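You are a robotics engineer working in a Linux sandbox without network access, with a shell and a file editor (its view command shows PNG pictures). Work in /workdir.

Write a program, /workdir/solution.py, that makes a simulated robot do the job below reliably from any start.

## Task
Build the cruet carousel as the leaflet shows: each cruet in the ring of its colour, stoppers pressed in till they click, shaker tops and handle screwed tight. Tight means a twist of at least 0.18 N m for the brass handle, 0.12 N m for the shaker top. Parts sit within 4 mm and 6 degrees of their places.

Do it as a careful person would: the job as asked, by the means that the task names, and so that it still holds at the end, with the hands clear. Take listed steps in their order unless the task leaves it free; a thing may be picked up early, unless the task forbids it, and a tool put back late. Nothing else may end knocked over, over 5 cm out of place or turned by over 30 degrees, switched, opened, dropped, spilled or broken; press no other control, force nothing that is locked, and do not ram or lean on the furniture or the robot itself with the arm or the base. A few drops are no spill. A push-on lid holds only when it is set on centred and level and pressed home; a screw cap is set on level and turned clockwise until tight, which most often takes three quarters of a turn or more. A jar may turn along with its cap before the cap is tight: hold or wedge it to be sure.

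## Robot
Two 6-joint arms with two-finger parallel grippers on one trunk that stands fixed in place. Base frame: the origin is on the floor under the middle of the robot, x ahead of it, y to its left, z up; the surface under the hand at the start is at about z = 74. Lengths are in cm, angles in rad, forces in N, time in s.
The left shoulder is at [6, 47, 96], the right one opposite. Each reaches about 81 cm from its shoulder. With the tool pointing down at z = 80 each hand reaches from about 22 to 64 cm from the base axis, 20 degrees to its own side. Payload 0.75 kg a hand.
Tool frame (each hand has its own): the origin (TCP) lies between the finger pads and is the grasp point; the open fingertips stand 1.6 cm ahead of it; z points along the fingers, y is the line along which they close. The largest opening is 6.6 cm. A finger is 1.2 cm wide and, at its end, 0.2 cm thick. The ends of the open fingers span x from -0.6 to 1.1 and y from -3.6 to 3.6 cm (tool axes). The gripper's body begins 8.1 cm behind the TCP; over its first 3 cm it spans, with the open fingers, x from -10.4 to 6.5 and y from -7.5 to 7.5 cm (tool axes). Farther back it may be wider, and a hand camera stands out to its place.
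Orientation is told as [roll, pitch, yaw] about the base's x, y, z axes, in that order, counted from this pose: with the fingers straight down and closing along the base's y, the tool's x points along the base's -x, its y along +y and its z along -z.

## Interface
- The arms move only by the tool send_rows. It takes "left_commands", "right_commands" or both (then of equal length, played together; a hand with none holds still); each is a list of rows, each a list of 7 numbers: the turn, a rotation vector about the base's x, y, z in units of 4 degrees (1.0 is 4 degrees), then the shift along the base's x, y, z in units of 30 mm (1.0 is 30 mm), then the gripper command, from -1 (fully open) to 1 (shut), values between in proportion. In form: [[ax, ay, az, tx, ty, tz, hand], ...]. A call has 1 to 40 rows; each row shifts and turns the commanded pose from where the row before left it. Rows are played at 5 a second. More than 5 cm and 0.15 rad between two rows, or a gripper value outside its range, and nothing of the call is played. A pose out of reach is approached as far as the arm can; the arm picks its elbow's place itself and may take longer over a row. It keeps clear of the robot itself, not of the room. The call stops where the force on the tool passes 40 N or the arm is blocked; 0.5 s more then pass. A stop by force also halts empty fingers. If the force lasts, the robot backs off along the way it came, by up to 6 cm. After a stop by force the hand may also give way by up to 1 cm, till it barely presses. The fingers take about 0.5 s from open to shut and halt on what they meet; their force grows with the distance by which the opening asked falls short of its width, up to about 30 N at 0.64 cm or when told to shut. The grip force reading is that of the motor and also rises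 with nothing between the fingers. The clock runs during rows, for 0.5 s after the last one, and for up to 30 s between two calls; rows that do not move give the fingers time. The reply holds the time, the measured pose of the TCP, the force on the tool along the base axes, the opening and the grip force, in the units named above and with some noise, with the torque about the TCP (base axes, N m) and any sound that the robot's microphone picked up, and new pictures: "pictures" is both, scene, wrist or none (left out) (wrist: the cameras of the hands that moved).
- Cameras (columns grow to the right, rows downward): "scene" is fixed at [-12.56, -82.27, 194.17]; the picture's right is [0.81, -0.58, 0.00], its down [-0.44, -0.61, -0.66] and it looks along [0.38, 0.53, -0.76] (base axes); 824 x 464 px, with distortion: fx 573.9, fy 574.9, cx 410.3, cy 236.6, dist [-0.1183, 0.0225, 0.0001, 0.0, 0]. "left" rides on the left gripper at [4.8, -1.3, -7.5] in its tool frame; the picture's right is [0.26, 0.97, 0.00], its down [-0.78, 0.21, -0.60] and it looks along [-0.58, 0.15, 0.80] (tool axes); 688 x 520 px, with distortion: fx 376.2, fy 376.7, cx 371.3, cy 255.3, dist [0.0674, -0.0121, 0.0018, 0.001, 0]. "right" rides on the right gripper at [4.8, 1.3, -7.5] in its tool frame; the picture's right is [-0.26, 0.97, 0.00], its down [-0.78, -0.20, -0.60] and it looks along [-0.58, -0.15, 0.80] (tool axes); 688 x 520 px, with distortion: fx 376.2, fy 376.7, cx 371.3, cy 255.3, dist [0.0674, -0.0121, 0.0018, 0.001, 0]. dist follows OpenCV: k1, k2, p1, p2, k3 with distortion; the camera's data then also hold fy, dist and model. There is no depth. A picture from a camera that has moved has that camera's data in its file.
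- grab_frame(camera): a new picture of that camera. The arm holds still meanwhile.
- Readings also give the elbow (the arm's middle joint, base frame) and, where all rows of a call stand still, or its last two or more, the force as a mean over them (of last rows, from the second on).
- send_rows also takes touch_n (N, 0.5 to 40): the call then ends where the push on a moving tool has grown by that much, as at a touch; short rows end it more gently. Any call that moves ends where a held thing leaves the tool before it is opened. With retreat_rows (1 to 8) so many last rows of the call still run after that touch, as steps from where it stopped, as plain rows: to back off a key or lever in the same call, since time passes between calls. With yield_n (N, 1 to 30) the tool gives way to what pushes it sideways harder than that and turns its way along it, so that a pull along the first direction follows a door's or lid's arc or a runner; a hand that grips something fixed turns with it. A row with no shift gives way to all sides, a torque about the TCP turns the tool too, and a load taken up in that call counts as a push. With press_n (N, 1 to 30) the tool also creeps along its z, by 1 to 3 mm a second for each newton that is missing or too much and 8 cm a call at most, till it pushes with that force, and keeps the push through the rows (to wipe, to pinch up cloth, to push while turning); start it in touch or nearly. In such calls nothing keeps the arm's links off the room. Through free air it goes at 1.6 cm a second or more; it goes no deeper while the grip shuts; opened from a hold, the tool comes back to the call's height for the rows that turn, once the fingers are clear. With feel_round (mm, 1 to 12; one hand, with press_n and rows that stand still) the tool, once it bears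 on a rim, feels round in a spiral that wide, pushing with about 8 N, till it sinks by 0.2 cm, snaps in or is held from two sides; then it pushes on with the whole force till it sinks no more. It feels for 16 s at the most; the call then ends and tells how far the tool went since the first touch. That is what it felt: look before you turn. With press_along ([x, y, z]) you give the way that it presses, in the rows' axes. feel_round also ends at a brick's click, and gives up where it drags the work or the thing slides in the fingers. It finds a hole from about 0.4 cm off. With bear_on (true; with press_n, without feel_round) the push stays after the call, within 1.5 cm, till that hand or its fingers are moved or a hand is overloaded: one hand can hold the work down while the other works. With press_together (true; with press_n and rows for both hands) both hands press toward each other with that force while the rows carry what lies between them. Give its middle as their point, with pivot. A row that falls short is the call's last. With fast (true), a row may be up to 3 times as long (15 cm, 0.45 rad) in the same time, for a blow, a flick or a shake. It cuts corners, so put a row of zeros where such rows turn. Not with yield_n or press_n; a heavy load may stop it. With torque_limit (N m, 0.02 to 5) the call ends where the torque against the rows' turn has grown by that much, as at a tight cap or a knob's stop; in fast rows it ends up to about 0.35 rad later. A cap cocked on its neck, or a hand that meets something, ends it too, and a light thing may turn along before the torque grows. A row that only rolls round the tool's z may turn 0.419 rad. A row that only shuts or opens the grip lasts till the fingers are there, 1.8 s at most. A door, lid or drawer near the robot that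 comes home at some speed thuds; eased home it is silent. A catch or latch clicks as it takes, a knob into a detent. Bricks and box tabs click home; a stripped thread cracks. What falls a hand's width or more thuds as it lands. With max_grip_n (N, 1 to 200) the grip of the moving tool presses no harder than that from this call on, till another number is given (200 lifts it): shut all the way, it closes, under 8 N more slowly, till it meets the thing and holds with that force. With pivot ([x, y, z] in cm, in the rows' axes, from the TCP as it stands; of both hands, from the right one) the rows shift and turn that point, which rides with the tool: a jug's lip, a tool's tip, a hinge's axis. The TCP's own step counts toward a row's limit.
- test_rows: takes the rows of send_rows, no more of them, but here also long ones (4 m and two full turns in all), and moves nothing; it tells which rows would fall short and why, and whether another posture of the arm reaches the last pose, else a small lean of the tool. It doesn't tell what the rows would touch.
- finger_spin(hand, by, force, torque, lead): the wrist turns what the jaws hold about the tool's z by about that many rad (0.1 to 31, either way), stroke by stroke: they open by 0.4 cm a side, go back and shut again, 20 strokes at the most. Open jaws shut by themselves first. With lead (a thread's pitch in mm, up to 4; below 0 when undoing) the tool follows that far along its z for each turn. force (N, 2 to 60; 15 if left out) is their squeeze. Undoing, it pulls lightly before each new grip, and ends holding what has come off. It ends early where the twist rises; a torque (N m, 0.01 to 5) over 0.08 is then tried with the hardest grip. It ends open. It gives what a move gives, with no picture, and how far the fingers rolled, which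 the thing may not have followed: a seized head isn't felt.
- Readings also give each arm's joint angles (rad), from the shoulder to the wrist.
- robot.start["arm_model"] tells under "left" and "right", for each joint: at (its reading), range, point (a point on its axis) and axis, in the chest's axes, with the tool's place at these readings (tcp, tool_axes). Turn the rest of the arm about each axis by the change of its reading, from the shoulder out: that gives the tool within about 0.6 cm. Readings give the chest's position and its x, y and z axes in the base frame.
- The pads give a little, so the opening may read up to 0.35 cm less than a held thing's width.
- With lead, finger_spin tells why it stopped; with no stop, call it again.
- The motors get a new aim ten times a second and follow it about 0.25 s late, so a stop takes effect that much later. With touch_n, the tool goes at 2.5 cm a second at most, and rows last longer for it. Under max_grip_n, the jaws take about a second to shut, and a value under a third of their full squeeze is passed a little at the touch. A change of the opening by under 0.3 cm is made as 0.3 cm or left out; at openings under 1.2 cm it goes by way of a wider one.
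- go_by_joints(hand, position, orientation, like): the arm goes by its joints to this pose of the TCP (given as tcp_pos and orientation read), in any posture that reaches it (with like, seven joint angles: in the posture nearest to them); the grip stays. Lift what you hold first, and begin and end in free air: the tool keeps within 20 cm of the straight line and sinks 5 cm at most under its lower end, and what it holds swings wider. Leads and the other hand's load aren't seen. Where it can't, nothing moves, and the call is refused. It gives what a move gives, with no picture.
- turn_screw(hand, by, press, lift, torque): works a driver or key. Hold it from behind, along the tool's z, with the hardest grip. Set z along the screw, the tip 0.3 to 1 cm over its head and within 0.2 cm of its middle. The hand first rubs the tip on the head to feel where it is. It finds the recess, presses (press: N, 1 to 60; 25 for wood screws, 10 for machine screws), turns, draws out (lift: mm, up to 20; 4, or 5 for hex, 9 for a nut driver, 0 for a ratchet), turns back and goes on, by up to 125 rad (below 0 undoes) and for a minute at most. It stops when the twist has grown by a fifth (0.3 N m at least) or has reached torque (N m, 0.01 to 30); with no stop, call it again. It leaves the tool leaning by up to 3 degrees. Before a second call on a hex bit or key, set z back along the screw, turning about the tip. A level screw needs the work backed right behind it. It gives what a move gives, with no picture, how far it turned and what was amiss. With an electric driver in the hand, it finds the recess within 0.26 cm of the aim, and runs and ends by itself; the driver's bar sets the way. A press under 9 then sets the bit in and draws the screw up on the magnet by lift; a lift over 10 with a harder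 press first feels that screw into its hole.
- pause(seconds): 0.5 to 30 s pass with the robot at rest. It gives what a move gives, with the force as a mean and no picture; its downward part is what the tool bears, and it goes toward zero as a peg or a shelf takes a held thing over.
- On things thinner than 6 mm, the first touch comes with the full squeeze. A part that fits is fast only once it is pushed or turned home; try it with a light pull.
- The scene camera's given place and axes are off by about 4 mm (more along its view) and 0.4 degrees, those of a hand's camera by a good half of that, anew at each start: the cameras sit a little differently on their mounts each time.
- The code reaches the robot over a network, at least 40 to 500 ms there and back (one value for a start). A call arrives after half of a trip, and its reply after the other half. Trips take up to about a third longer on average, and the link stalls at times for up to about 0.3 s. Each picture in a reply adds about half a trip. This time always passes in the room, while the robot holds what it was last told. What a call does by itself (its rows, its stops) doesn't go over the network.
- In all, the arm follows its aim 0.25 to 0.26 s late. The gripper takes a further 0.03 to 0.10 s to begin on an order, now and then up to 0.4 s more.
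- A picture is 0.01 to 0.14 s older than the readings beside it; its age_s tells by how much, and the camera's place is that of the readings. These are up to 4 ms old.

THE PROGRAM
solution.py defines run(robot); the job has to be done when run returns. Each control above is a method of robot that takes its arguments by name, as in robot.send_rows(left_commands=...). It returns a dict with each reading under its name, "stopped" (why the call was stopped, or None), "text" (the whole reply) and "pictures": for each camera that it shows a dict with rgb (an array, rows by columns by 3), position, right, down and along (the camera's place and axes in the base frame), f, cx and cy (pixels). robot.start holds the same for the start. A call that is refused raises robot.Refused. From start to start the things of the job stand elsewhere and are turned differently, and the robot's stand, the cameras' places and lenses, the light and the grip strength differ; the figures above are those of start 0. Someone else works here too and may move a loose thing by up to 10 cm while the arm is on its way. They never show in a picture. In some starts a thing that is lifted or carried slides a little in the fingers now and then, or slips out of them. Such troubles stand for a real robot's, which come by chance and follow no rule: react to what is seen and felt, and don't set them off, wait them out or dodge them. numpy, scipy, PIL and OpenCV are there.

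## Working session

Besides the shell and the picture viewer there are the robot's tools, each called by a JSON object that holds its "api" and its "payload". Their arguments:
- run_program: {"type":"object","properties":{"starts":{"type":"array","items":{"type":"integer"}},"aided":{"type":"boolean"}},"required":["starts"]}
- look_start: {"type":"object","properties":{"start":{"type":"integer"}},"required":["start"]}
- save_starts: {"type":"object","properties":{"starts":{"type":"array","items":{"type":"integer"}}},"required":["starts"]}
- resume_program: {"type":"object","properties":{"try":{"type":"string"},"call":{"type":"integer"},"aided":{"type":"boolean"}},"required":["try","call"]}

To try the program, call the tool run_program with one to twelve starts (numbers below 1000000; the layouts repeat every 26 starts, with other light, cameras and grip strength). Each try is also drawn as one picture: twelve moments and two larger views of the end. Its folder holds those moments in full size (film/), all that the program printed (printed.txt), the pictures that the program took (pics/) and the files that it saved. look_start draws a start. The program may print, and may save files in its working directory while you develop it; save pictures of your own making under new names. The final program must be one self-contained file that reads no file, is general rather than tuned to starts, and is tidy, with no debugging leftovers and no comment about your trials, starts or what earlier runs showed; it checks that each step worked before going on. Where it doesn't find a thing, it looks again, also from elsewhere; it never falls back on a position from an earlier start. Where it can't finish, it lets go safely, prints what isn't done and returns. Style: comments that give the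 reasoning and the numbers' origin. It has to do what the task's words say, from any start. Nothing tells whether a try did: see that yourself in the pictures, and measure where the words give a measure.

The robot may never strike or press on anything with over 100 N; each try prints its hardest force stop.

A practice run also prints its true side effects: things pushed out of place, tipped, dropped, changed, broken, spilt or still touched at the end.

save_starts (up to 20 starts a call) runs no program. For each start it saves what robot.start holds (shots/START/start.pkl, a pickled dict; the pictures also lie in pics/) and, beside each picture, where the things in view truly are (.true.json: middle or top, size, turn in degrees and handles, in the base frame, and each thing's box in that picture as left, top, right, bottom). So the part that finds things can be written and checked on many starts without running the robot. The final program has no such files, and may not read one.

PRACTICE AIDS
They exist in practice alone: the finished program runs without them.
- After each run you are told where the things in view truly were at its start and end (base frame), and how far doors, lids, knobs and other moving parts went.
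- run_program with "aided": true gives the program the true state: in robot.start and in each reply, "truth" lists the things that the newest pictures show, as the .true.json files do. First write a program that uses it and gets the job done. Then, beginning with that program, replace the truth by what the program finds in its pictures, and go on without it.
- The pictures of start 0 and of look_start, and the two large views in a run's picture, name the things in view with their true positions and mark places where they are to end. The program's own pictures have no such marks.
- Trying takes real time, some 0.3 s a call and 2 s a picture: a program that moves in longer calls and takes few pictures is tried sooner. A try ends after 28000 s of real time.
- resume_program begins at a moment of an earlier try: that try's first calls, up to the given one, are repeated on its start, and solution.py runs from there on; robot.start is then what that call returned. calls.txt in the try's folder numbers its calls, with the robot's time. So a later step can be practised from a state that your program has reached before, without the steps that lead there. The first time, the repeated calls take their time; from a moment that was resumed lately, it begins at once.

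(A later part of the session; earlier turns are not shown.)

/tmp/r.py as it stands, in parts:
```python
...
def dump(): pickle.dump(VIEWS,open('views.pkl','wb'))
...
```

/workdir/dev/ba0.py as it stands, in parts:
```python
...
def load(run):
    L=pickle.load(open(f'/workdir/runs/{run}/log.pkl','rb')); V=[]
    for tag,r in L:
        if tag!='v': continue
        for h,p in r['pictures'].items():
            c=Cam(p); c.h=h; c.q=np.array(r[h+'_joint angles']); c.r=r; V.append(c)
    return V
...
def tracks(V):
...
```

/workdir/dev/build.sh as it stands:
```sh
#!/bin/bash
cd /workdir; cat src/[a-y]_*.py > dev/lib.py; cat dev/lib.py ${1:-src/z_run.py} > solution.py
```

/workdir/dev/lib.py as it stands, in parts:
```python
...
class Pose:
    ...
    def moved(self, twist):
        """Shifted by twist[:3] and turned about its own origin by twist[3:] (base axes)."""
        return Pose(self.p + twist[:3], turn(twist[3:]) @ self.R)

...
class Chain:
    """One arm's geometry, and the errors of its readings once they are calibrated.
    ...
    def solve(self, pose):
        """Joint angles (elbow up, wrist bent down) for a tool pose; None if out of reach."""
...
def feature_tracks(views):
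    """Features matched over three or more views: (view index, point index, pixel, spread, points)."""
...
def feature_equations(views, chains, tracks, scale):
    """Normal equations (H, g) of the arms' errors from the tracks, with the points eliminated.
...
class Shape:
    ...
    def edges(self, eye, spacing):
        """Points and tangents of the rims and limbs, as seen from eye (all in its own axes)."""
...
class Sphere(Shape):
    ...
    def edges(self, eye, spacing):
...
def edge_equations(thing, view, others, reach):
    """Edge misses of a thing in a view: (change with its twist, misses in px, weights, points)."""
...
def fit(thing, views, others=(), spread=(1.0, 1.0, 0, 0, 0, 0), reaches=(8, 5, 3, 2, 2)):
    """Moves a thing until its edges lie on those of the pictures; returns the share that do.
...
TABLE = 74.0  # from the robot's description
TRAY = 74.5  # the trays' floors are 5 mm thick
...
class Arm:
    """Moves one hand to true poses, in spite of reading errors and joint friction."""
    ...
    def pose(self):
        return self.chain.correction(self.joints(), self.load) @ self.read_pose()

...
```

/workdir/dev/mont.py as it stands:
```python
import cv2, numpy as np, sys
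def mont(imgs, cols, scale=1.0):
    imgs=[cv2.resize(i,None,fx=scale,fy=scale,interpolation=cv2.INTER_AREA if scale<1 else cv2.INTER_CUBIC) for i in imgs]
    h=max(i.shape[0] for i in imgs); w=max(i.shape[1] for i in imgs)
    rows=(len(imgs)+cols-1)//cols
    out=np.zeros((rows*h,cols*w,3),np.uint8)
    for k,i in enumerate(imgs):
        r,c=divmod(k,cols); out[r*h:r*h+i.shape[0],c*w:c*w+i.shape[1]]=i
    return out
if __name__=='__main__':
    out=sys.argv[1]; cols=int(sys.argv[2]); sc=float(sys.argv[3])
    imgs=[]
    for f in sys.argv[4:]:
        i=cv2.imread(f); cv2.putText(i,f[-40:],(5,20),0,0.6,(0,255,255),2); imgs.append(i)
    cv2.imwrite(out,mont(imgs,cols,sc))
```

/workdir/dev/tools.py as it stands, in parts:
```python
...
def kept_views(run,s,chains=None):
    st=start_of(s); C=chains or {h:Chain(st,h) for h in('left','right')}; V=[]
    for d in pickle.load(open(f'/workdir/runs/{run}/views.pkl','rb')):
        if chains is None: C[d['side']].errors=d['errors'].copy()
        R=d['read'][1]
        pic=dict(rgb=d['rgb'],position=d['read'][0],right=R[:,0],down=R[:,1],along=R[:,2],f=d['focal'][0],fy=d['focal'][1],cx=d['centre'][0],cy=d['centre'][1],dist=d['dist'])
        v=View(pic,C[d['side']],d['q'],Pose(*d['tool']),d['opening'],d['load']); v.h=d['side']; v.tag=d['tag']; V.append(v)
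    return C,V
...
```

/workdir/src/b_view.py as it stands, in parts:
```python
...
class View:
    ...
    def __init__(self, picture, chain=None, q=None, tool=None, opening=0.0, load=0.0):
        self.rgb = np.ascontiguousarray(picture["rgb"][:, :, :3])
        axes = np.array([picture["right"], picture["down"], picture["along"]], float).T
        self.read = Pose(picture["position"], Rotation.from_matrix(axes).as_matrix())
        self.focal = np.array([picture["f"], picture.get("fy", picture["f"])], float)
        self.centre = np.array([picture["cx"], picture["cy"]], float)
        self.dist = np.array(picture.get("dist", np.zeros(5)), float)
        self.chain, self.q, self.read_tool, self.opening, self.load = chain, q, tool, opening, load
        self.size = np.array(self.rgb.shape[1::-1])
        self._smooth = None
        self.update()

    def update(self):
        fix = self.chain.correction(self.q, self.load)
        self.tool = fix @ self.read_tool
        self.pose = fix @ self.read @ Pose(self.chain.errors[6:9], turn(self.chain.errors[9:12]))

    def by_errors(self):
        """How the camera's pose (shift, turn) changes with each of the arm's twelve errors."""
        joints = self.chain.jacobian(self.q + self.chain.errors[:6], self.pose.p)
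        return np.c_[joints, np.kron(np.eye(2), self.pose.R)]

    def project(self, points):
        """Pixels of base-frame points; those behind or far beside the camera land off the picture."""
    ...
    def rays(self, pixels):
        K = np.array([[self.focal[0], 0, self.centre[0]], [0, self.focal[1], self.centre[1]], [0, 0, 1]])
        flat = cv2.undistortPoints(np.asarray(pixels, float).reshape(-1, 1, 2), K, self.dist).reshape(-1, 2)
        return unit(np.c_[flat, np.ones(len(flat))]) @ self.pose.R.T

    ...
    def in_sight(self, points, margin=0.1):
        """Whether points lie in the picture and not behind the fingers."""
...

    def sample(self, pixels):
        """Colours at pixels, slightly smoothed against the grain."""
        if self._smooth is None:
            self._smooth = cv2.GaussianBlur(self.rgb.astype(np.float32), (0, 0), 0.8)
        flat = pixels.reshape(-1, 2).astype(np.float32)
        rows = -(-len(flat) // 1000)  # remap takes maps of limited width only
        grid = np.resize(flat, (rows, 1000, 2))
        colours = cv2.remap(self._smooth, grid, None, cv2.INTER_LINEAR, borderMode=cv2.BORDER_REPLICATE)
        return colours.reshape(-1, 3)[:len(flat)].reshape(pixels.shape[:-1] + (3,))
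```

{"api": "run_program", "payload": {"starts": [0,1,3,4,9,10,18,19,20,24]}}

```text
start 0: the program ran to its end; ended at 92 s after 57 calls; force stops 0; side effects: none; picture: runs/009_start0/film.png
truly, at the start (base frame, cm): carousel foot middle [45.5, -11.8, 78.6], turned 74.0 degrees; ball cage middle [53.6, -49.0, 75.4], turned -90.0 degrees; steel ball middle [31.0, 28.3, 75.5], turned -91.0 degrees; steel ball middle [30.9, 23.7, 75.5], turned -91.0 degrees; steel ball middle [30.8, 19.1, 75.5], turned -91.0 degrees; steel ball middle [34.8, 26.9, 75.5], turned -64.0 degrees; steel ball middle [30.7, 9.9, 75.5], turned -91.0 degrees; steel ball middle [30.6, 5.3, 75.5], turned -91.0 degrees; bamboo platter middle [47.7, 12.8, 76.1], turned -91.0 degrees; brass collar middle [41.7, 27.2, 74.9], turned -39.0 degrees; soy bottle middle [56.0, -31.3, 78.3], turned -126.0 degrees; vinegar bottle middle [57.3, -37.7, 78.3], turned -90.0 degrees; chilli pot middle [49.3, -30.3, 76.9], turned -90.0 degrees; chilli pot lid middle [33.0, -30.2, 75.9], turned -89.0 degrees; salt shaker middle [49.3, -37.7, 77.5], turned -90.0 degrees; pepper shaker middle [41.0, -30.3, 77.5], turned -90.0 degrees
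truly, at the end (base frame, cm): carousel foot middle [45.5, -11.8, 78.6], turned 74.0 degrees; ball cage middle [53.6, -49.0, 75.4], turned -90.0 degrees; steel ball middle [31.0, 28.3, 75.5], turned -91.0 degrees; steel ball middle [30.9, 23.7, 75.5], turned -91.0 degrees; steel ball middle [30.8, 19.1, 75.5], turned -91.0 degrees; steel ball middle [34.8, 26.9, 75.5], turned -64.0 degrees; steel ball middle [30.7, 9.9, 75.5], turned -91.0 degrees; steel ball middle [30.6, 5.3, 75.5], turned -91.0 degrees; bamboo platter middle [47.7, 12.8, 76.1], turned -91.0 degrees; brass collar middle [41.7, 27.2, 74.9], turned -39.0 degrees; soy bottle middle [56.0, -31.3, 78.3], turned -126.0 degrees; vinegar bottle middle [57.3, -37.7, 78.3], turned -90.0 degrees; chilli pot middle [49.3, -30.3, 76.9], turned -90.0 degrees; chilli pot lid middle [33.0, -30.2, 75.9], turned -89.0 degrees; salt shaker middle [49.3, -37.7, 77.5], turned -90.0 degrees; pepper shaker middle [41.0, -30.3, 77.5], turned -90.0 degrees
t 44.8

start 1: the program ran to its end; ended at 96 s after 57 calls; force stops 0; side effects: none; picture: runs/009_start1/film.png
truly, at the start (base frame, cm): carousel foot middle [36.4, -3.1, 78.6], turned 101.0 degrees; ball cage middle [48.6, -39.0, 75.4], turned -90.0 degrees; steel ball middle [33.0, 38.5, 75.5], turned 161.0 degrees; steel ball middle [28.9, 33.7, 75.5], turned -120.0 degrees; steel ball middle [26.3, 28.8, 75.5], turned -90.0 degrees; steel ball middle [26.3, 24.2, 75.5], turned -90.0 degrees; steel ball middle [26.3, 19.6, 75.5], turned -90.0 degrees; steel ball middle [26.3, 15.0, 75.5], turned -90.0 degrees; bamboo platter middle [43.3, 22.7, 76.1], turned -90.0 degrees; brass collar middle [39.4, 38.8, 74.9], turned -94.0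 degrees; soy bottle middle [51.9, -27.0, 78.3], turned 170.0 degrees; vinegar bottle middle [37.8, -43.1, 78.3], turned 108.0 degrees; chilli pot middle [44.3, -20.3, 76.9], turned -90.0 degrees; chilli pot lid middle [38.9, -28.9, 75.9], turned -105.0 degrees; salt shaker middle [45.1, -28.9, 77.5], turned 72.0 degrees; pepper shaker middle [37.8, -18.7, 77.5], turned 8.0 degrees
truly, at the end (base frame, cm): carousel foot middle [36.4, -3.1, 78.6], turned 101.0 degrees; ball cage middle [48.6, -39.0, 75.4], turned -90.0 degrees; steel ball middle [33.0, 38.5, 75.5], turned 161.0 degrees; steel ball middle [28.9, 33.7, 75.5], turned -120.0 degrees; steel ball middle [26.3, 28.8, 75.5], turned -90.0 degrees; steel ball middle [26.3, 24.2, 75.5], turned -90.0 degrees; steel ball middle [26.3, 19.6, 75.5], turned -90.0 degrees; steel ball middle [26.3, 15.0, 75.5], turned -90.0 degrees; bamboo platter middle [43.3, 22.7, 76.1], turned -90.0 degrees; brass collar middle [39.4, 38.8, 74.9], turned -94.0 degrees; soy bottle middle [51.9, -27.0, 78.3], turned 170.0 degrees; vinegar bottle middle [37.8, -43.1, 78.3], turned 108.0 degrees; chilli pot middle [44.3, -20.3, 76.9], turned -90.0 degrees; chilli pot lid middle [38.9, -28.9, 75.9], turned -105.0 degrees; salt shaker middle [45.1, -28.9, 77.5], turned 72.0 degrees; pepper shaker middle [37.8, -18.7, 77.5], turned 8.0 degrees
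t 47.6

start 3: the program ran to its end; ended at 87 s after 57 calls; force stops 0; side effects: none; picture: runs/009_start3/film.png
truly, at the start (base frame, cm): carousel foot middle [51.4, 6.6, 78.6], turned 9.0 degrees; ball cage middle [63.6, -29.0, 75.4], turned -90.0 degrees; steel ball middle [55.6, 48.7, 75.5], turned -129.0 degrees; steel ball middle [45.6, 35.2, 75.5], turned 106.0 degrees; steel ball middle [41.3, 38.8, 75.5], turned -90.0 degrees; steel ball middle [41.3, 34.2, 75.5], turned -90.0 degrees; steel ball middle [41.3, 29.6, 75.5], turned -90.0 degrees; steel ball middle [41.3, 25.0, 75.5], turned -90.0 degrees; bamboo platter middle [58.3, 32.7, 76.1], turned -90.0 degrees; brass collar middle [46.0, 47.3, 74.9], turned -124.0 degrees; soy bottle middle [67.3, -10.3, 78.3], turned -90.0 degrees; vinegar bottle middle [67.3, -17.7, 78.3], turned -90.0 degrees; chilli pot middle [59.3, -10.3, 76.9], turned -90.0 degrees; chilli pot lid middle [51.0, -17.7, 75.9], turned -90.0 degrees; salt shaker middle [59.3, -17.7, 77.5], turned -90.0 degrees; pepper shaker middle [44.1, -9.4, 77.5], turned -124.0 degrees
truly, at the end (base frame, cm): carousel foot middle [51.4, 6.6, 78.6], turned 9.0 degrees; ball cage middle [63.6, -29.0, 75.4], turned -90.0 degrees; steel ball middle [55.6, 48.7, 75.5], turned -129.0 degrees; steel ball middle [45.6, 35.2, 75.5], turned 106.0 degrees; steel ball middle [41.3, 34.2, 75.5], turned -90.0 degrees; steel ball middle [41.3, 29.6, 75.5], turned -90.0 degrees; steel ball middle [41.3, 25.0, 75.5], turned -90.0 degrees; bamboo platter middle [58.3, 32.7, 76.1], turned -90.0 degrees; brass collar middle [46.0, 47.3, 74.9], turned -124.0 degrees; soy bottle middle [67.3, -10.3, 78.3], turned -90.0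 degrees; vinegar bottle middle [67.3, -17.7, 78.3], turned -90.0 degrees; chilli pot middle [59.3, -10.3, 76.9], turned -90.0 degrees; chilli pot lid middle [51.0, -17.7, 75.9], turned -90.0 degrees; salt shaker middle [59.3, -17.7, 77.5], turned -90.0 degrees; pepper shaker middle [44.1, -9.4, 77.5], turned -124.0 degrees; brass handle middle [68.5, 47.4, 77.6], turned 48.0 degrees
t 41.2

start 4: the program ran to its end; ended at 102 s after 57 calls; force stops 0; side effects: none; picture: runs/009_start4/film.png
truly, at the start (base frame, cm): carousel foot middle [49.3, -8.3, 78.6], turned -3.0 degrees; ball cage middle [61.8, -44.0, 75.4], turned 166.0 degrees; steel ball middle [45.5, 33.1, 75.5], turned 99.0 degrees; steel ball middle [46.1, 22.8, 75.5], turned 12.0 degrees; steel ball middle [44.6, 27.8, 75.5], turned 17.0 degrees; steel ball middle [41.3, 19.2, 75.5], turned -90.0 degrees; steel ball middle [41.3, 14.6, 75.5], turned -90.0 degrees; steel ball middle [41.3, 10.0, 75.5], turned -90.0 degrees; bamboo platter middle [58.3, 17.7, 76.1], turned -90.0 degrees; brass collar middle [66.6, 34.0, 74.9], turned -111.0 degrees; soy bottle middle [65.1, -23.5, 78.3], turned -86.0 degrees; vinegar bottle middle [65.0, -31.8, 78.3], turned 3.0 degrees; chilli pot middle [57.9, -23.9, 76.9], turned 87.0 degrees; chilli pot lid middle [49.3, -32.0, 75.9], turned -86.0 degrees; salt shaker middle [57.7, -32.2, 77.5], turned -29.0 degrees; pepper shaker middle [48.8, -24.6, 77.5], turned -86.0 degrees
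truly, at the end (base frame, cm): carousel foot middle [49.3, -8.3, 78.6], turned -3.0 degrees; ball cage middle [61.8, -44.0, 75.4], turned 166.0 degrees; steel ball middle [45.5, 33.1, 75.5], turned 99.0 degrees; steel ball middle [46.1, 22.8, 75.5], turned 12.0 degrees; steel ball middle [44.6, 27.8, 75.5], turned 17.0 degrees; steel ball middle [41.3, 19.2, 75.5], turned -90.0 degrees; steel ball middle [41.3, 14.6, 75.5], turned -90.0 degrees; steel ball middle [41.3, 10.0, 75.5], turned -90.0 degrees; bamboo platter middle [58.3, 17.7, 76.1], turned -90.0 degrees; brass collar middle [66.6, 34.0, 74.9], turned -111.0 degrees; soy bottle middle [65.1, -23.5, 78.3], turned -86.0 degrees; vinegar bottle middle [65.0, -31.8, 78.3], turned 3.0 degrees; chilli pot middle [57.9, -23.9, 76.9], turned 87.0 degrees; chilli pot lid middle [49.3, -32.0, 75.9], turned -86.0 degrees; salt shaker middle [57.7, -32.2, 77.5], turned -29.0 degrees; pepper shaker middle [48.8, -24.6, 77.5], turned -86.0 degrees
t 51.8

start 9: the program ran to its end; ended at 103 s after 57 calls; force stops 0; side effects: none; picture: runs/009_start9/film.png
truly, at the start (base frame, cm): carousel foot middle [57.4, -5.2, 78.6], turned -170.0 degrees; ball cage middle [68.6, -44.0, 75.4], turned -90.0 degrees; steel ball middle [46.3, 33.0, 75.5], turned -90.0 degrees; steel ball middle [50.3, 22.1, 75.5], turned -49.0 degrees; steel ball middle [46.3, 23.8, 75.5], turned -90.0 degrees; steel ball middle [46.3, 19.2, 75.5], turned -90.0 degrees; steel ball middle [46.3, 14.6, 75.5], turned -90.0 degrees; steel ball middle [46.3, 10.0, 75.5], turned -90.0 degrees; bamboo platter middle [63.3, 17.7, 76.1], turned -90.0 degrees; brass collar middle [61.2, 34.1, 74.9], turned 150.0 degrees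; soy bottle middle [71.6, -27.2, 78.3], turned -2.0 degrees; vinegar bottle middle [72.3, -32.7, 78.3], turned -90.0 degrees; chilli pot middle [63.0, -23.4, 76.9], turned 42.0 degrees; chilli pot lid middle [53.2, -33.6, 75.9], turned 160.0 degrees; salt shaker middle [53.3, -48.4, 77.5], turned 32.0 degrees; pepper shaker middle [56.0, -25.3, 77.5], turned -90.0 degrees
truly, at the end (base frame, cm): carousel foot middle [57.4, -5.2, 78.6], turned -170.0 degrees; ball cage middle [68.6, -44.0, 75.4], turned -90.0 degrees; steel ball middle [46.3, 33.0, 75.5], turned -90.0 degrees; steel ball middle [50.3, 22.1, 75.5], turned -49.0 degrees; steel ball middle [46.3, 23.8, 75.5], turned -90.0 degrees; steel ball middle [46.3, 19.2, 75.5], turned -90.0 degrees; steel ball middle [46.3, 14.6, 75.5], turned -90.0 degrees; steel ball middle [46.3, 10.0, 75.5], turned -90.0 degrees; bamboo platter middle [63.3, 17.7, 76.1], turned -90.0 degrees; brass collar middle [61.2, 34.1, 74.9], turned 150.0 degrees; soy bottle middle [71.6, -27.2, 78.3], turned -2.0 degrees; vinegar bottle middle [72.3, -32.7, 78.3], turned -90.0 degrees; chilli pot middle [63.0, -23.4, 76.9], turned 42.0 degrees; chilli pot lid middle [53.2, -33.6, 75.9], turned 160.0 degrees; salt shaker middle [53.3, -48.4, 77.5], turned 32.0 degrees; pepper shaker middle [56.0, -25.3, 77.5], turned -90.0 degrees
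t 51.7

start 10: the program ran to its end; ended at 83 s after 57 calls; force stops 0; side effects: none; picture: runs/009_start10/film.png
truly, at the start (base frame, cm): carousel foot middle [50.2, 7.5, 78.6], turned -17.0 degrees; ball cage middle [58.6, -29.0, 75.4], turned -90.0 degrees; steel ball middle [36.3, 48.0, 75.5], turned -90.0 degrees; steel ball middle [40.7, 42.6, 75.5], turned 55.0 degrees; steel ball middle [40.9, 35.7, 75.5], turned 118.0 degrees; steel ball middle [36.3, 34.2, 75.5], turned -90.0 degrees; steel ball middle [36.3, 29.6, 75.5], turned -90.0 degrees; steel ball middle [36.3, 25.0, 75.5], turned -90.0 degrees; bamboo platter middle [53.3, 32.7, 76.1], turned -90.0 degrees; brass collar middle [64.5, 49.2, 74.9], turned -174.0 degrees; soy bottle middle [62.3, -10.3, 78.3], turned -90.0 degrees; vinegar bottle middle [62.3, -17.7, 78.3], turned -90.0 degrees; chilli pot middle [54.3, -10.3, 76.9], turned -90.0 degrees; chilli pot lid middle [46.9, -17.0, 75.9], turned 43.0 degrees; salt shaker middle [54.3, -17.7, 77.5], turned -90.0 degrees; pepper shaker middle [46.0, -10.3, 77.5], turned -90.0 degrees
truly, at the end (base frame, cm): carousel foot middle [50.2, 7.5, 78.6], turned -17.0 degrees; ball cage middle [58.6, -29.0, 75.4], turned -90.0 degrees; steel ball middle [36.3, 48.0, 75.5], turned -90.0 degrees; steel ball middle [40.7, 42.6, 75.5], turned 55.0 degrees; steel ball middle [40.9, 35.7, 75.5], turned 118.0 degrees; steel ball middle [36.3, 34.2, 75.5], turned -90.0 degrees; steel ball middle [36.3, 29.6, 75.5], turned -90.0 degrees; steel ball middle [36.3, 25.0, 75.5], turned -90.0 degrees; bamboo platter middle [53.3, 32.7, 76.1], turned -90.0 degrees; brass collar middle [64.5, 49.2, 74.9], turned -174.0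 degrees; soy bottle middle [62.3, -10.3, 78.3], turned -90.0 degrees; vinegar bottle middle [62.3, -17.7, 78.3], turned -90.0 degrees; chilli pot middle [54.3, -10.3, 76.9], turned -90.0 degrees; chilli pot lid middle [46.9, -17.0, 75.9], turned 43.0 degrees; salt shaker middle [54.3, -17.7, 77.5], turned -90.0 degrees; pepper shaker middle [46.0, -10.3, 77.5], turned -90.0 degrees
t 38.5

start 18: the program ran to its end; ended at 84 s after 57 calls; force stops 0; side effects: none; picture: runs/009_start18/film.png
truly, at the start (base frame, cm): carousel foot middle [43.4, 8.5, 78.6], turned 92.0 degrees; ball cage middle [53.6, -29.0, 75.4], turned -90.0 degrees; steel ball middle [36.5, 48.6, 75.5], turned -152.0 degrees; steel ball middle [31.3, 43.4, 75.5], turned -90.0 degrees; steel ball middle [35.9, 43.4, 75.5], turned -80.0 degrees; steel ball middle [35.3, 38.2, 75.5], turned 158.0 degrees; steel ball middle [31.3, 29.6, 75.5], turned -90.0 degrees; steel ball middle [31.3, 25.0, 75.5], turned -90.0 degrees; bamboo platter middle [48.3, 32.7, 76.1], turned -90.0 degrees; brass collar middle [50.8, 49.4, 74.9], turned -61.0 degrees; soy bottle middle [57.3, -10.3, 78.3], turned -90.0 degrees; vinegar bottle middle [57.3, -17.7, 78.3], turned -90.0 degrees; chilli pot middle [49.3, -10.3, 76.9], turned -90.0 degrees; chilli pot lid middle [41.0, -17.7, 75.9], turned -90.0 degrees; salt shaker middle [49.3, -17.7, 77.5], turned -90.0 degrees; pepper shaker middle [43.0, -9.9, 77.5], turned 141.0 degrees
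truly, at the end (base frame, cm): carousel foot middle [43.4, 8.5, 78.6], turned 92.0 degrees; ball cage middle [53.6, -29.0, 75.4], turned -90.0 degrees; steel ball middle [36.5, 48.6, 75.5], turned -152.0 degrees; steel ball middle [31.3, 43.4, 75.5], turned -90.0 degrees; steel ball middle [35.9, 43.4, 75.5], turned -80.0 degrees; steel ball middle [35.3, 38.2, 75.5], turned 158.0 degrees; steel ball middle [31.3, 29.6, 75.5], turned -90.0 degrees; bamboo platter middle [48.3, 32.7, 76.1], turned -90.0 degrees; brass collar middle [50.8, 49.4, 74.9], turned -61.0 degrees; soy bottle middle [57.3, -10.3, 78.3], turned -90.0 degrees; vinegar bottle middle [57.3, -17.7, 78.3], turned -90.0 degrees; chilli pot middle [49.3, -10.3, 76.9], turned -90.0 degrees; chilli pot lid middle [41.0, -17.7, 75.9], turned -90.0 degrees; salt shaker middle [49.3, -17.7, 77.5], turned -90.0 degrees; pepper shaker middle [43.0, -9.9, 77.5], turned 141.0 degrees; brass handle middle [45.6, 46.6, 77.6], turned -125.0 degrees
t 38.9

start 19: the program ran to its end; ended at 99 s after 57 calls; force stops 0; side effects: none; picture: runs/009_start19/film.png
truly, at the start (base frame, cm): carousel foot middle [59.0, -5.0, 78.6], turned -91.0 degrees; ball cage middle [58.9, -39.8, 75.4], turned 5.0 degrees; steel ball middle [41.3, 38.0, 75.5], turned -90.0 degrees; steel ball middle [45.4, 34.1, 75.5], turned -32.0 degrees; steel ball middle [41.3, 28.8, 75.5], turned -90.0 degrees; steel ball middle [41.3, 24.2, 75.5], turned -90.0 degrees; steel ball middle [41.3, 19.6, 75.5], turned -90.0 degrees; steel ball middle [41.3, 15.0, 75.5], turned -90.0 degrees; bamboo platter middle [58.3, 22.7, 76.1], turned -90.0 degrees; brass collar middle [52.6, 39.3, 74.9], turned 4.0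 degrees; soy bottle middle [66.3, -20.3, 78.3], turned -89.0 degrees; vinegar bottle middle [66.5, -26.6, 78.3], turned 125.0 degrees; chilli pot middle [58.3, -20.5, 76.9], turned -89.0 degrees; chilli pot lid middle [50.2, -28.1, 75.9], turned -89.0 degrees; salt shaker middle [58.5, -27.9, 77.5], turned -89.0 degrees; pepper shaker middle [52.1, -20.5, 77.5], turned 97.0 degrees
truly, at the end (base frame, cm): carousel foot middle [59.0, -5.0, 78.6], turned -91.0 degrees; ball cage middle [58.9, -39.8, 75.4], turned 5.0 degrees; steel ball middle [41.3, 38.0, 75.5], turned -90.0 degrees; steel ball middle [45.4, 34.1, 75.5], turned -32.0 degrees; steel ball middle [41.3, 28.8, 75.5], turned -90.0 degrees; steel ball middle [41.3, 24.2, 75.5], turned -90.0 degrees; steel ball middle [41.3, 19.6, 75.5], turned -90.0 degrees; steel ball middle [41.3, 15.0, 75.5], turned -90.0 degrees; bamboo platter middle [58.3, 22.7, 76.1], turned -90.0 degrees; brass collar middle [52.6, 39.3, 74.9], turned 4.0 degrees; soy bottle middle [66.3, -20.3, 78.3], turned -89.0 degrees; vinegar bottle middle [66.5, -26.6, 78.3], turned 125.0 degrees; chilli pot middle [58.3, -20.5, 76.9], turned -89.0 degrees; chilli pot lid middle [50.2, -28.1, 75.9], turned -89.0 degrees; salt shaker middle [58.5, -27.9, 77.5], turned -89.0 degrees; pepper shaker middle [52.1, -20.5, 77.5], turned 97.0 degrees
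t 49.1

start 20: the program ran to its end; ended at 89 s after 57 calls; force stops 0; side effects: none; picture: runs/009_start20/film.png
truly, at the start (base frame, cm): carousel foot middle [53.3, -12.6, 78.6], turned -83.0 degrees; ball cage middle [54.2, -48.5, 75.4], turned -178.0 degrees; steel ball middle [36.3, 28.0, 75.5], turned -90.0 degrees; steel ball middle [40.9, 20.5, 75.5], turned 74.0 degrees; steel ball middle [36.3, 18.8, 75.5], turned -90.0 degrees; steel ball middle [40.0, 26.3, 75.5], turned -68.0 degrees; steel ball middle [36.3, 9.6, 75.5], turned -90.0 degrees; steel ball middle [36.3, 5.0, 75.5], turned -90.0 degrees; bamboo platter middle [53.3, 12.7, 76.1], turned -90.0 degrees; brass collar middle [56.5, 29.2, 74.9], turned -95.0 degrees; soy bottle middle [62.3, -30.3, 78.3], turned -90.0 degrees; vinegar bottle middle [53.7, -36.0, 78.3], turned 32.0 degrees; chilli pot middle [51.3, -28.9, 76.9], turned 170.0 degrees; chilli pot lid middle [46.9, -35.4, 75.9], turned 4.0 degrees; salt shaker middle [44.0, -53.1, 77.5], turned 2.0 degrees; pepper shaker middle [43.1, -29.2, 77.5], turned -150.0 degrees
truly, at the end (base frame, cm): carousel foot middle [53.3, -12.6, 78.6], turned -83.0 degrees; ball cage middle [54.2, -48.5, 75.4], turned -178.0 degrees; steel ball middle [36.3, 28.0, 75.5], turned -90.0 degrees; steel ball middle [40.9, 20.5, 75.5], turned 74.0 degrees; steel ball middle [36.3, 18.8, 75.5], turned -90.0 degrees; steel ball middle [40.0, 26.3, 75.5], turned -68.0 degrees; steel ball middle [36.3, 9.6, 75.5], turned -90.0 degrees; steel ball middle [36.3, 5.0, 75.5], turned -90.0 degrees; bamboo platter middle [53.3, 12.7, 76.1], turned -90.0 degrees; brass collar middle [56.5, 29.2, 74.9], turned -95.0 degrees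; soy bottle middle [62.3, -30.3, 78.3], turned -90.0 degrees; vinegar bottle middle [53.7, -36.0, 78.3], turned 32.0 degrees; chilli pot middle [51.3, -28.9, 76.9], turned 170.0 degrees; chilli pot lid middle [46.9, -35.4, 75.9], turned 4.0 degrees; salt shaker middle [44.0, -53.1, 77.5], turned 2.0 degrees; pepper shaker middle [43.1, -29.2, 77.5], turned -150.0 degrees
t 42.6

start 24: the program ran to its end; ended at 81 s after 57 calls; force stops 0; side effects: none; picture: runs/009_start24/film.png
truly, at the start (base frame, cm): carousel foot middle [38.5, 2.1, 78.6], turned 27.0 degrees; ball cage middle [53.6, -34.0, 75.4], turned -90.0 degrees; steel ball middle [46.4, 40.1, 75.5], turned 8.0 degrees; steel ball middle [38.2, 41.6, 75.5], turned 149.0 degrees; steel ball middle [31.3, 33.8, 75.5], turned -90.0 degrees; steel ball middle [35.1, 32.6, 75.5], turned -20.0 degrees; steel ball middle [31.3, 24.6, 75.5], turned -90.0 degrees; steel ball middle [31.3, 20.0, 75.5], turned -90.0 degrees; bamboo platter middle [48.3, 27.7, 76.1], turned -90.0 degrees; brass collar middle [44.1, 44.2, 74.9], turned -170.0 degrees; soy bottle middle [57.2, -16.3, 78.3], turned 20.0 degrees; vinegar bottle middle [55.9, -23.7, 78.3], turned -30.0 degrees; chilli pot middle [49.3, -15.3, 76.9], turned -90.0 degrees; chilli pot lid middle [41.0, -22.7, 75.9], turned -90.0 degrees; salt shaker middle [49.3, -22.7, 77.5], turned -90.0 degrees; pepper shaker middle [43.0, -13.6, 77.5], turned -102.0 degrees
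truly, at the end (base frame, cm): carousel foot middle [38.5, 2.1, 78.6], turned 27.0 degrees; ball cage middle [53.6, -34.0, 75.4], turned -90.0 degrees; steel ball middle [46.4, 40.1, 75.5], turned 8.0 degrees; steel ball middle [38.2, 41.6, 75.5], turned 149.0 degrees; steel ball middle [31.3, 33.8, 75.5], turned -90.0 degrees; steel ball middle [35.1, 32.6, 75.5], turned -20.0 degrees; steel ball middle [31.3, 24.6, 75.5], turned -90.0 degrees; steel ball middle [31.3, 20.0, 75.5], turned -90.0 degrees; bamboo platter middle [48.3, 27.7, 76.1], turned -90.0 degrees; brass collar middle [44.1, 44.2, 74.9], turned -170.0 degrees; soy bottle middle [57.2, -16.3, 78.3], turned 20.0 degrees; vinegar bottle middle [55.9, -23.7, 78.3], turned -30.0 degrees; chilli pot middle [49.3, -15.3, 76.9], turned -90.0 degrees; chilli pot lid middle [41.0, -22.7, 75.9], turned -90.0 degrees; salt shaker middle [49.3, -22.7, 77.5], turned -90.0 degrees; pepper shaker middle [43.0, -13.6, 77.5], turned -102.0 degrees
t 38.1
```

```bash
cd /workdir/dev && cat > t14.py <<'E'
from tools import *
import glob,sys
O=[]
for f in sorted(glob.glob(f'/workdir/runs/{sys.argv[1]}_*/out.pkl')): O+=pickle.load(open(f,'rb'))
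for k in sorted({o[0] for o in O}):
  for i in range(5):
    e=np.array([o[3] for o in O if o[0]==k and o[1]==i]); q=np.array([o[2] for o in O if o[0]==k and o[1]==i])
    print(k,i,'rms mm/deg',np.sqrt((e**2).mean(0)),'q mean',q.mean(0),'sd',q.std(0))
E
python3 t14.py 009
```

```text
0 0 rms mm/deg [0.82 1.54 7.28 0.78 0.15 0.19] q mean [ 0.   -0.78 -0.08  0.5   0.16 -0.23] sd [0.07 0.22 0.33 0.13 0.3  0.18]
0 1 rms mm/deg [0.82 0.85 0.92 0.23 0.14 0.31] q mean [ 0.06 -0.   -0.05 -0.02  0.17 -0.18] sd [0.13 0.16 0.28 0.21 0.28 0.33]
0 2 rms mm/deg [0.71 1.04 0.62 0.16 0.15 0.14] q mean [-0.07 -0.01 -0.01  0.08  0.02 -0.08] sd [0.08 0.16 0.29 0.2  0.24 0.17]
0 3 rms mm/deg [0.74 0.79 1.43 0.16 0.13 0.2 ] q mean [ 0.06 -0.01  0.09 -0.13 -0.09  0.22] sd [0.1  0.25 0.35 0.22 0.27 0.27]
0 4 rms mm/deg [0.73 0.48 0.96 0.16 0.13 0.17] q mean [-0.05 -0.07  0.09  0.01 -0.12  0.  ] sd [0.08 0.14 0.21 0.18 0.24 0.24]
1 0 rms mm/deg [0.76 1.28 4.4  0.81 0.7  0.42] q mean [ 0.49  0.27  0.57 -1.38 -1.44  1.26] sd [0.17 0.1  0.19 0.22 0.29 0.44]
1 1 rms mm/deg [0.63 0.68 0.73 0.15 0.19 0.18] q mean [ 0.   -0.02  0.03  0.11 -0.05 -0.19] sd [0.13 0.18 0.21 0.31 0.25 0.38]
1 2 rms mm/deg [0.58 0.48 0.76 0.16 0.18 0.16] q mean [-0.02  0.01 -0.02  0.14 -0.02 -0.06] sd [0.16 0.17 0.14 0.28 0.22 0.39]
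1 3 rms mm/deg [0.67 0.57 0.86 0.13 0.2  0.12] q mean [-0.03 -0.01 -0.04 -0.02  0.07 -0.07] sd [0.15 0.14 0.17 0.27 0.26 0.34]
1 4 rms mm/deg [0.63 0.86 0.88 0.19 0.12 0.16] q mean [-0.02  0.07 -0.06 -0.26  0.02  0.26] sd [0.16 0.11 0.17 0.23 0.18 0.32]
2 0 rms mm/deg [1.33 0.9  1.07 1.22 0.21 0.41] q mean [-0.33 -0.65  0.71  1.06 -1.19 -0.99] sd [0.15 0.2  0.24 0.3  0.28 0.26]
2 1 rms mm/deg [0.61 0.75 0.77 0.21 0.19 0.15] q mean [ 0.03  0.07 -0.08  0.02  0.01 -0.03] sd [0.13 0.18 0.23 0.3  0.28 0.33]
2 2 rms mm/deg [0.76 0.71 0.79 0.17 0.11 0.16] q mean [ 0.03  0.   -0.13 -0.01  0.18 -0.05] sd [0.12 0.16 0.25 0.16 0.27 0.24]
2 3 rms mm/deg [0.8  0.66 0.83 0.16 0.13 0.15] q mean [-0.09  0.03  0.06  0.09 -0.18 -0.06] sd [0.17 0.12 0.17 0.2  0.2  0.3 ]
2 4 rms mm/deg [0.69 0.62 0.79 0.1  0.12 0.21] q mean [-0.05 -0.   -0.03 -0.01  0.06  0.11] sd [0.09 0.11 0.13 0.22 0.18 0.18]
3 0 rms mm/deg [0.78 0.89 1.01 0.71 1.02 0.25] q mean [ 0.51 -0.38  0.71 -1.37 -1.33  1.27] sd [0.15 0.14 0.23 0.37 0.3  0.43]
3 1 rms mm/deg [0.68 0.63 0.42 0.15 0.19 0.19] q mean [ 0.04  0.01  0.03  0.07 -0.07 -0.07] sd [0.11 0.14 0.19 0.28 0.28 0.4 ]
3 2 rms mm/deg [0.62 0.67 0.66 0.18 0.12 0.15] q mean [ 0.02  0.02 -0.03 -0.02 -0.01  0.05] sd [0.14 0.19 0.23 0.35 0.19 0.42]
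3 3 rms mm/deg [0.4  0.97 1.09 0.15 0.12 0.25] q mean [-0.03 -0.03  0.05 -0.05 -0.01  0.07] sd [0.15 0.18 0.18 0.32 0.24 0.51]
3 4 rms mm/deg [0.6  0.59 0.81 0.14 0.14 0.25] q mean [ 0.02  0.01 -0.09 -0.12  0.06  0.29] sd [0.1  0.15 0.16 0.3  0.19 0.35]
```

```bash
cd /workdir
cat > src/f_find.py <<'E'


def calibrate(views, chains, tracks, things=(), rounds=12):
    """Finds both arms' reading errors from the feature tracks and, once found, the parts' edges.

    The features tie the views together; the parts, which stand at known heights, fix the rest.
    Returns the share of the features that fit.
    """
    prior = np.tile(Chain.SPREAD, len(chains)) ** -2.0
    for k in range(rounds):
        H, g, follow, share = feature_equations(views, chains, tracks, 1.5 if things else max(1.5, 40 * 0.6 ** k))
        H, g = H + np.diag(prior), g + prior * np.concatenate([chain.errors for chain in chains])
        solutions = []
        for thing in things:
            rows = [np.zeros((0, len(g) + 4))]
            for view in views:
                J, offset, weight, points = edge_equations(thing, view, things, max(2.0, 6.0 - 1.5 * k))
                by_error = np.zeros((len(J), len(g)))
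                first = 12 * chains.index(view.chain)
                by_camera = -np.c_[J[:, :3], np.cross(points - view.pose.p, J[:, :3])]
                by_error[:, first:first + 12] = by_camera @ view.by_errors()
                # Neighbouring edge points err alike: a part counts for some 40 of them in a view.
                weight = weight * 40.0 / (40.0 + weight.sum()) / 0.5 ** 2
                rows.append(np.c_[J[:, [0, 1, 5]], by_error, -offset] * np.sqrt(weight)[:, None])
            A = np.concatenate(rows)
            N = A.T @ A
            solved = np.linalg.solve(N[:3, :3] + np.diag([1.0, 1.0, 100.0]), N[:3, 3:])
            N = N[3:, 3:] - N[3:, :3] @ solved
            H, g = H + N[:-1, :-1], g + N[:-1, -1]
            solutions.append(solved)
        step = -np.linalg.solve(H, g)
        follow(step)
        for thing, solved in zip(things, solutions):
            x, y, spin = -solved @ np.r_[step, 1.0]
            thing.pose = thing.pose.moved(np.array([x, y, 0, 0, 0, spin]))
        for i, chain in enumerate(chains):
            chain.errors += step[12 * i:12 * i + 12]
        for view in views:
            view.update()
    return share


class Chart:
    """A patch of the table as the views show it from above, level by level."""

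    def __init__(self, views, low, high, cell=0.1):
        self.views, self.cell = views, cell
        self.xs, self.ys = (np.arange(a, b, cell) for a, b in zip(low, high))
        self.fields = {}

    def points(self, z, stride=1):
        x, y = np.meshgrid(self.xs[::stride], self.ys[::stride], indexing="ij")
        return np.stack([x, y, np.full(x.shape, z)], axis=-1)

    def from_above(self, view, z):
        """A view redrawn on the level z: (slices of the chart, colours, weights); None if it shows none of it."""
        coarse = self.points(z, 8)
        pixels = view.project(coarse).astype(np.float32)
        rise = view.pose.p - coarse
        far = np.linalg.norm(rise, axis=-1)
        # Far and slanting parts of a view are too coarse to count.
        weight = view.clear_at(pixels) * np.clip(4 * (rise[..., 2] / far - 0.45), 0, 1) * np.clip((50 - far) / 20, 0, 1)
        i, j = np.nonzero(weight)
        if len(i) < 4 or i.min() == i.max() or j.min() == j.max():
            return None
        part = np.s_[i.min():i.max() + 1, j.min():j.max() + 1]
        size = (8 * (j.max() - j.min()), 8 * (i.max() - i.min()))
        fine = [cv2.warpAffine(a[part].astype(np.float32), np.diag([8.0, 8.0, 1.0])[:2], size) for a in (pixels, weight)]
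        return (np.s_[8 * i.min():8 * i.max(), 8 * j.min():8 * j.max()],
                cv2.remap(view.smooth, fine[0], None, cv2.INTER_LINEAR).astype(np.float32), fine[1] * view.clear_at(fine[0]))

    def field(self, z):
        """The mean direction of edges on a level, as a complex number of twice their angle, and its weight.

        Edges that truly lie on the level agree between the views; all others average out.
        """
        z = round(z, 1)
        if z not in self.fields:
            total, count = (np.zeros((len(self.xs), len(self.ys)), kind) for kind in (np.complex64, np.float32))
            for view in self.views:
                drawn = self.from_above(view, z)
                if drawn:
                    part, colours, weight = drawn
                    root = np.sqrt(colours + 15.0)  # as in edge_strength
                    gx, gy = (cv2.Sobel(root, cv2.CV_32F, *order) for order in ((0, 1), (1, 0)))
                    xx, yy, xy = (np.einsum("ijk,ijk->ij", a, b) for a, b in ((gx, gx), (gy, gy), (gx, gy)))
                    total[part] += weight * (xx - yy + 2j * xy) / (xx + yy + 1.5)
                    count[part] += weight
            self.fields[z] = total / (count + 0.3)
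        return self.fields[z]

    def circles(self, radius, z):
        """How well a circle on the level z shows round each point of the chart (up to 1)."""
        n = int(radius / self.cell) + 3
        offset = (np.arange(-n, n + 1)[:, None] + 1j * np.arange(-n, n + 1)) * self.cell
        ring = np.exp(-((np.abs(offset) - radius) / self.cell) ** 2)
        kernel = ring / ring.sum() * np.exp(2j * np.angle(offset))
        field = self.field(z)
        return sum(cv2.filter2D(np.ascontiguousarray(a), -1, b.astype(np.float32), borderType=cv2.BORDER_CONSTANT)
                   for a, b in ((field.real, kernel.real), (field.imag, kernel.imag)))

    def peaks(self, score, count, apart):
        places, score = [], score.copy()
        n = int(apart / self.cell)
        for _ in range(count):
            i, j = np.unravel_index(score.argmax(), score.shape)
            places.append((self.xs[i], self.ys[j], float(score[i, j])))
            score[max(i - n, 0):i + n + 1, max(j - n, 0):j + n + 1] = -1
        return places


# The circles (radius, height) by which each kind is first spotted from above.
MARKS = {
    "foot": [(5.32, 1.55), (3.89, 1.55), (8.5, 1.0)],
    "cage": [(6.1, 1.0), (0.65, 1.87)],
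    "ball": [(1.05, 1.0)],
    "platter": [(9.8, 0.95), (1.69, 3.22)],
    "collar": [(1.4, 0.8), (0.5, 0.8)],
    "handle": [(0.78, 6.33), (1.27, 5.81)],
    "pepper": [(1.4, 6.0), (1.03, 6.0)],
    "salt": [(1.4, 6.0), (1.03, 6.0)],
    "chilli": [(2.0, 4.8), (1.64, 4.8)],
    "vinegar": [(1.08, 7.62), (0.65, 7.62)],
    "soy": [(1.08, 7.62), (0.65, 7.62)],
    "lid": [(2.0, 0.98)],
    "stopper": [(0.81, 2.53), (1.1, 2.05)],
    "top": [(1.66, 1.56)],
}
E
python3 - <<'E'
s=open('/workdir/src/b_view.py').read()
a=s.index('    def sample(self, pixels):')
s=s[:a]+'''    def clear_at(self, pixels):
        """Like in_sight, but quick and coarse: by pixels, for things beyond the fingers."""
        if self._clear is None:
            grid = np.mgrid[0:self.size[1]:4, 0:self.size[0]:4][::-1].transpose(1, 2, 0)
            seen = self.in_sight(self.pose.p + 30.0 * self.rays(grid + 0.0), 0.2)
            self._clear = cv2.erode(seen.reshape(grid.shape[:2]).astype(np.float32), np.ones((3, 3)))
        return cv2.remap(self._clear, pixels / 4, None, cv2.INTER_NEAREST)

    def sample(self, pixels):
        """Colours at pixels."""
        flat = pixels.reshape(-1, 2).astype(np.float32)
        rows = -(-len(flat) // 1000)  # remap takes maps of limited width only
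        grid = np.resize(flat, (rows, 1000, 2))
        colours = cv2.remap(self.smooth, grid, None, cv2.INTER_LINEAR, borderMode=cv2.BORDER_REPLICATE)
        return colours.reshape(-1, 3)[:len(flat)].reshape(pixels.shape[:-1] + (3,)).astype(np.float32)
'''
s=s.replace("        self._smooth = None\n","        self.smooth = cv2.GaussianBlur(self.rgb, (0, 0), 0.8)  # against the grain\n        self._clear = None\n")
open('/workdir/src/b_view.py','w').write(s)
E
dev/build.sh /dev/null; cd dev; cat >> tools.py <<'E'
import json,glob,os
NAMES={'carousel foot':'foot','ball cage':'cage','steel ball':'ball','bamboo platter':'platter','brass collar':'collar','soy bottle':'soy','vinegar bottle':'vinegar','chilli pot':'chilli','chilli pot lid':'lid','salt shaker':'salt','pepper shaker':'pepper','brass handle':'handle'}
def truth_of(s):
    T={}
    for f in glob.glob(f'/workdir/shots/{s%26}/pics/*.true.json'):
        for t in json.load(open(f))['things']: T.setdefault(NAMES.get(t['name'],t['name']),set()).add(tuple(t['centre'][:2]))
    return T
def survey(s,run='009'):
    C,V=kept_views(f'{run}_start{s}',s); f=f'/workdir/runs/{run}_start{s}/tracks.pkl'
    for c in C.values(): c.errors[:]=0
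    for v in V: v.update()
    if not os.path.exists(f): pickle.dump(feature_tracks(V),open(f,'wb'))
    tr=pickle.load(open(f,'rb')); sh=calibrate(V,list(C.values()),tr)
    return C,V,tr,sh
SS=[0,1,3,4,9,10,18,19,20,24]
E
cat > t15.py <<'E'
from tools import *
for s in SS:
    t=time.time(); C,V,tr,sh=survey(s); T=truth_of(s); t1=time.time()
    print(s,'tracks',len(tr[4]),len(tr[0]),'share %.2f'%sh,'per view',np.bincount(tr[0]),'%.1f'%(t1-t))
    ch=Chart(V,(15,-66),(84,64))
    for k,m in MARKS.items():
        if k in('salt','soy'): continue
        sc=sum(ch.circles(r,(TABLE if k=='foot' else TRAY)+z) for r,z in m)/len(m)
        tt=np.array(list(T.get(k,set())|T.get({'pepper':'salt','vinegar':'soy'}.get(k),set()))).reshape(-1,2)
        n={'ball':6,'pepper':2,'vinegar':2,'stopper':2,'top':2}.get(k,1)
        P=ch.peaks(sc,n+2,1.5)
        if s in SS[:3]: print('  ',k,' '.join('%.2f%s'%(p[2],'' if not len(tt) or np.hypot(*(tt-p[:2]).T).min()>1.5 else '(%.1f)'%(10*np.hypot(*(tt-p[:2]).T).min())) for p in P))
    print('   %.1f s'%(time.time()-t1))
E
python3 t15.py
```

```text
0 tracks 480 1720 share 0.97 per view [ 69 224  18  20  13  86  62 197  29  31  46 101  51   9  29 102 247  15 180   3  58  12 109   9] 10.4
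   foot 0.73(3.2) 0.23 0.22
   cage 0.83(4.2) 0.32 0.27
   ball 0.89 0.87 0.86 0.85 0.82 0.75 0.75(2.8) 0.74
   platter 0.84(2.2) 0.38 0.36
   collar 0.91(2.2) 0.47 0.42
   handle 0.63 0.59 0.58
   pepper 0.87(3.6) 0.81(3.6) 0.44 0.43
   chilli 0.85(3.6) 0.57 0.55
   vinegar 0.68(4.5) 0.61(3.6) 0.54 0.49
   lid 0.78 0.77(2.8) 0.74
   stopper 0.83 0.79 0.62 0.57
   top 0.85 0.84 0.65 0.57
   3.9 s
1 tracks 518 1965 share 0.95 per view [ 21 226  17  58  16 136  32 267  33  30  28 114  99  12  87  44 270   6 212   8 102   2 136   9] 11.0
   foot 0.68(9.0) 0.25 0.21
   cage 0.85(10.0) 0.28 0.27
   ball 0.91 0.90 0.89 0.87 0.83 0.77 0.76(9.0) 0.73(9.0)
   platter 0.74(10.0) 0.39 0.28
   collar 0.82(9.0) 0.41 0.41
   handle 0.58 0.55 0.53
   pepper 0.80(10.0) 0.73(9.1) 0.49 0.45
   chilli 0.85(10.0) 0.59 0.53
   vinegar 0.69(9.2) 0.65(10.0) 0.51 0.50
   lid 0.79 0.75(10.2) 0.75
   stopper 0.76 0.74 0.55 0.52
   top 0.82 0.73 0.67 0.60
   3.7 s
3 tracks 533 1894 share 0.96 per view [ 19 220  11  65  11 196  24 292 101  13  26  43  44  19  21  68 282  11 126  44  15   5 229   9] 10.8
   foot 0.67(5.1) 0.24 0.23
   cage 0.86(5.4) 0.32 0.30
   ball 0.92 0.92 0.89 0.88 0.83 0.79 0.72(6.1) 0.70(7.2)
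   platter 0.80(6.3) 0.27 0.26
   collar 0.83(7.3) 0.49 0.44
   handle 0.57 0.50 0.45
   pepper 0.78(5.0) 0.72(5.1) 0.34 0.34
   chilli 0.56(6.1) 0.50 0.34
   vinegar 0.48 0.43 0.40 0.39
   lid 0.78(4.1) 0.74 0.74
   stopper 0.83 0.54 0.52 0.48
   top 0.91 0.84 0.67 0.58
   3.6 s
4 tracks 586 2148 share 0.96 per view [ 29 303  19  35  16 127  38 278  68  16  28  84  85  20  64 182 299  17 243   2  50   3 134   8] 8.5
   3.6 s
9 tracks 500 1778 share 0.96 per view [ 44 206  35  34  29 105  57 278  67  10  23  50  52  16  17 130 246  19 158   5  30   9 148  10] 8.9
   3.5 s
10 tracks 403 1490 share 0.97 per view [  7 118   0  77  16 217   9 217 104  53  24  75  54  30   5  16 171  16  65   9   8   7 183   9] 7.6
   3.7 s
18 tracks 417 1522 share 0.94 per view [  8 104   1  78   2 173   9 220  52  41  37  98  65  15  44  15 211  12 134  11  27   0 165] 13.4
   3.6 s
19 tracks 548 1985 share 0.96 per view [ 54 218  41  36  44 124  78 265  97  27  25  52  47  28   4 117 293  31 129  18   9  14 214  20] 9.7
   3.5 s
20 tracks 469 1724 share 0.96 per view [ 28 278  13  37  10  72  37 201  26  23  22  62  37  35  27 187 206  30 181  33  51  29  91   8] 9.9
   3.6 s
24 tracks 558 2078 share 0.97 per view [  8 188   8  81  10 207  18 309  39  86  30  93 101  17  60  71 282  35 184   9  70   9 145  18] 9.6
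   3.2 s
```

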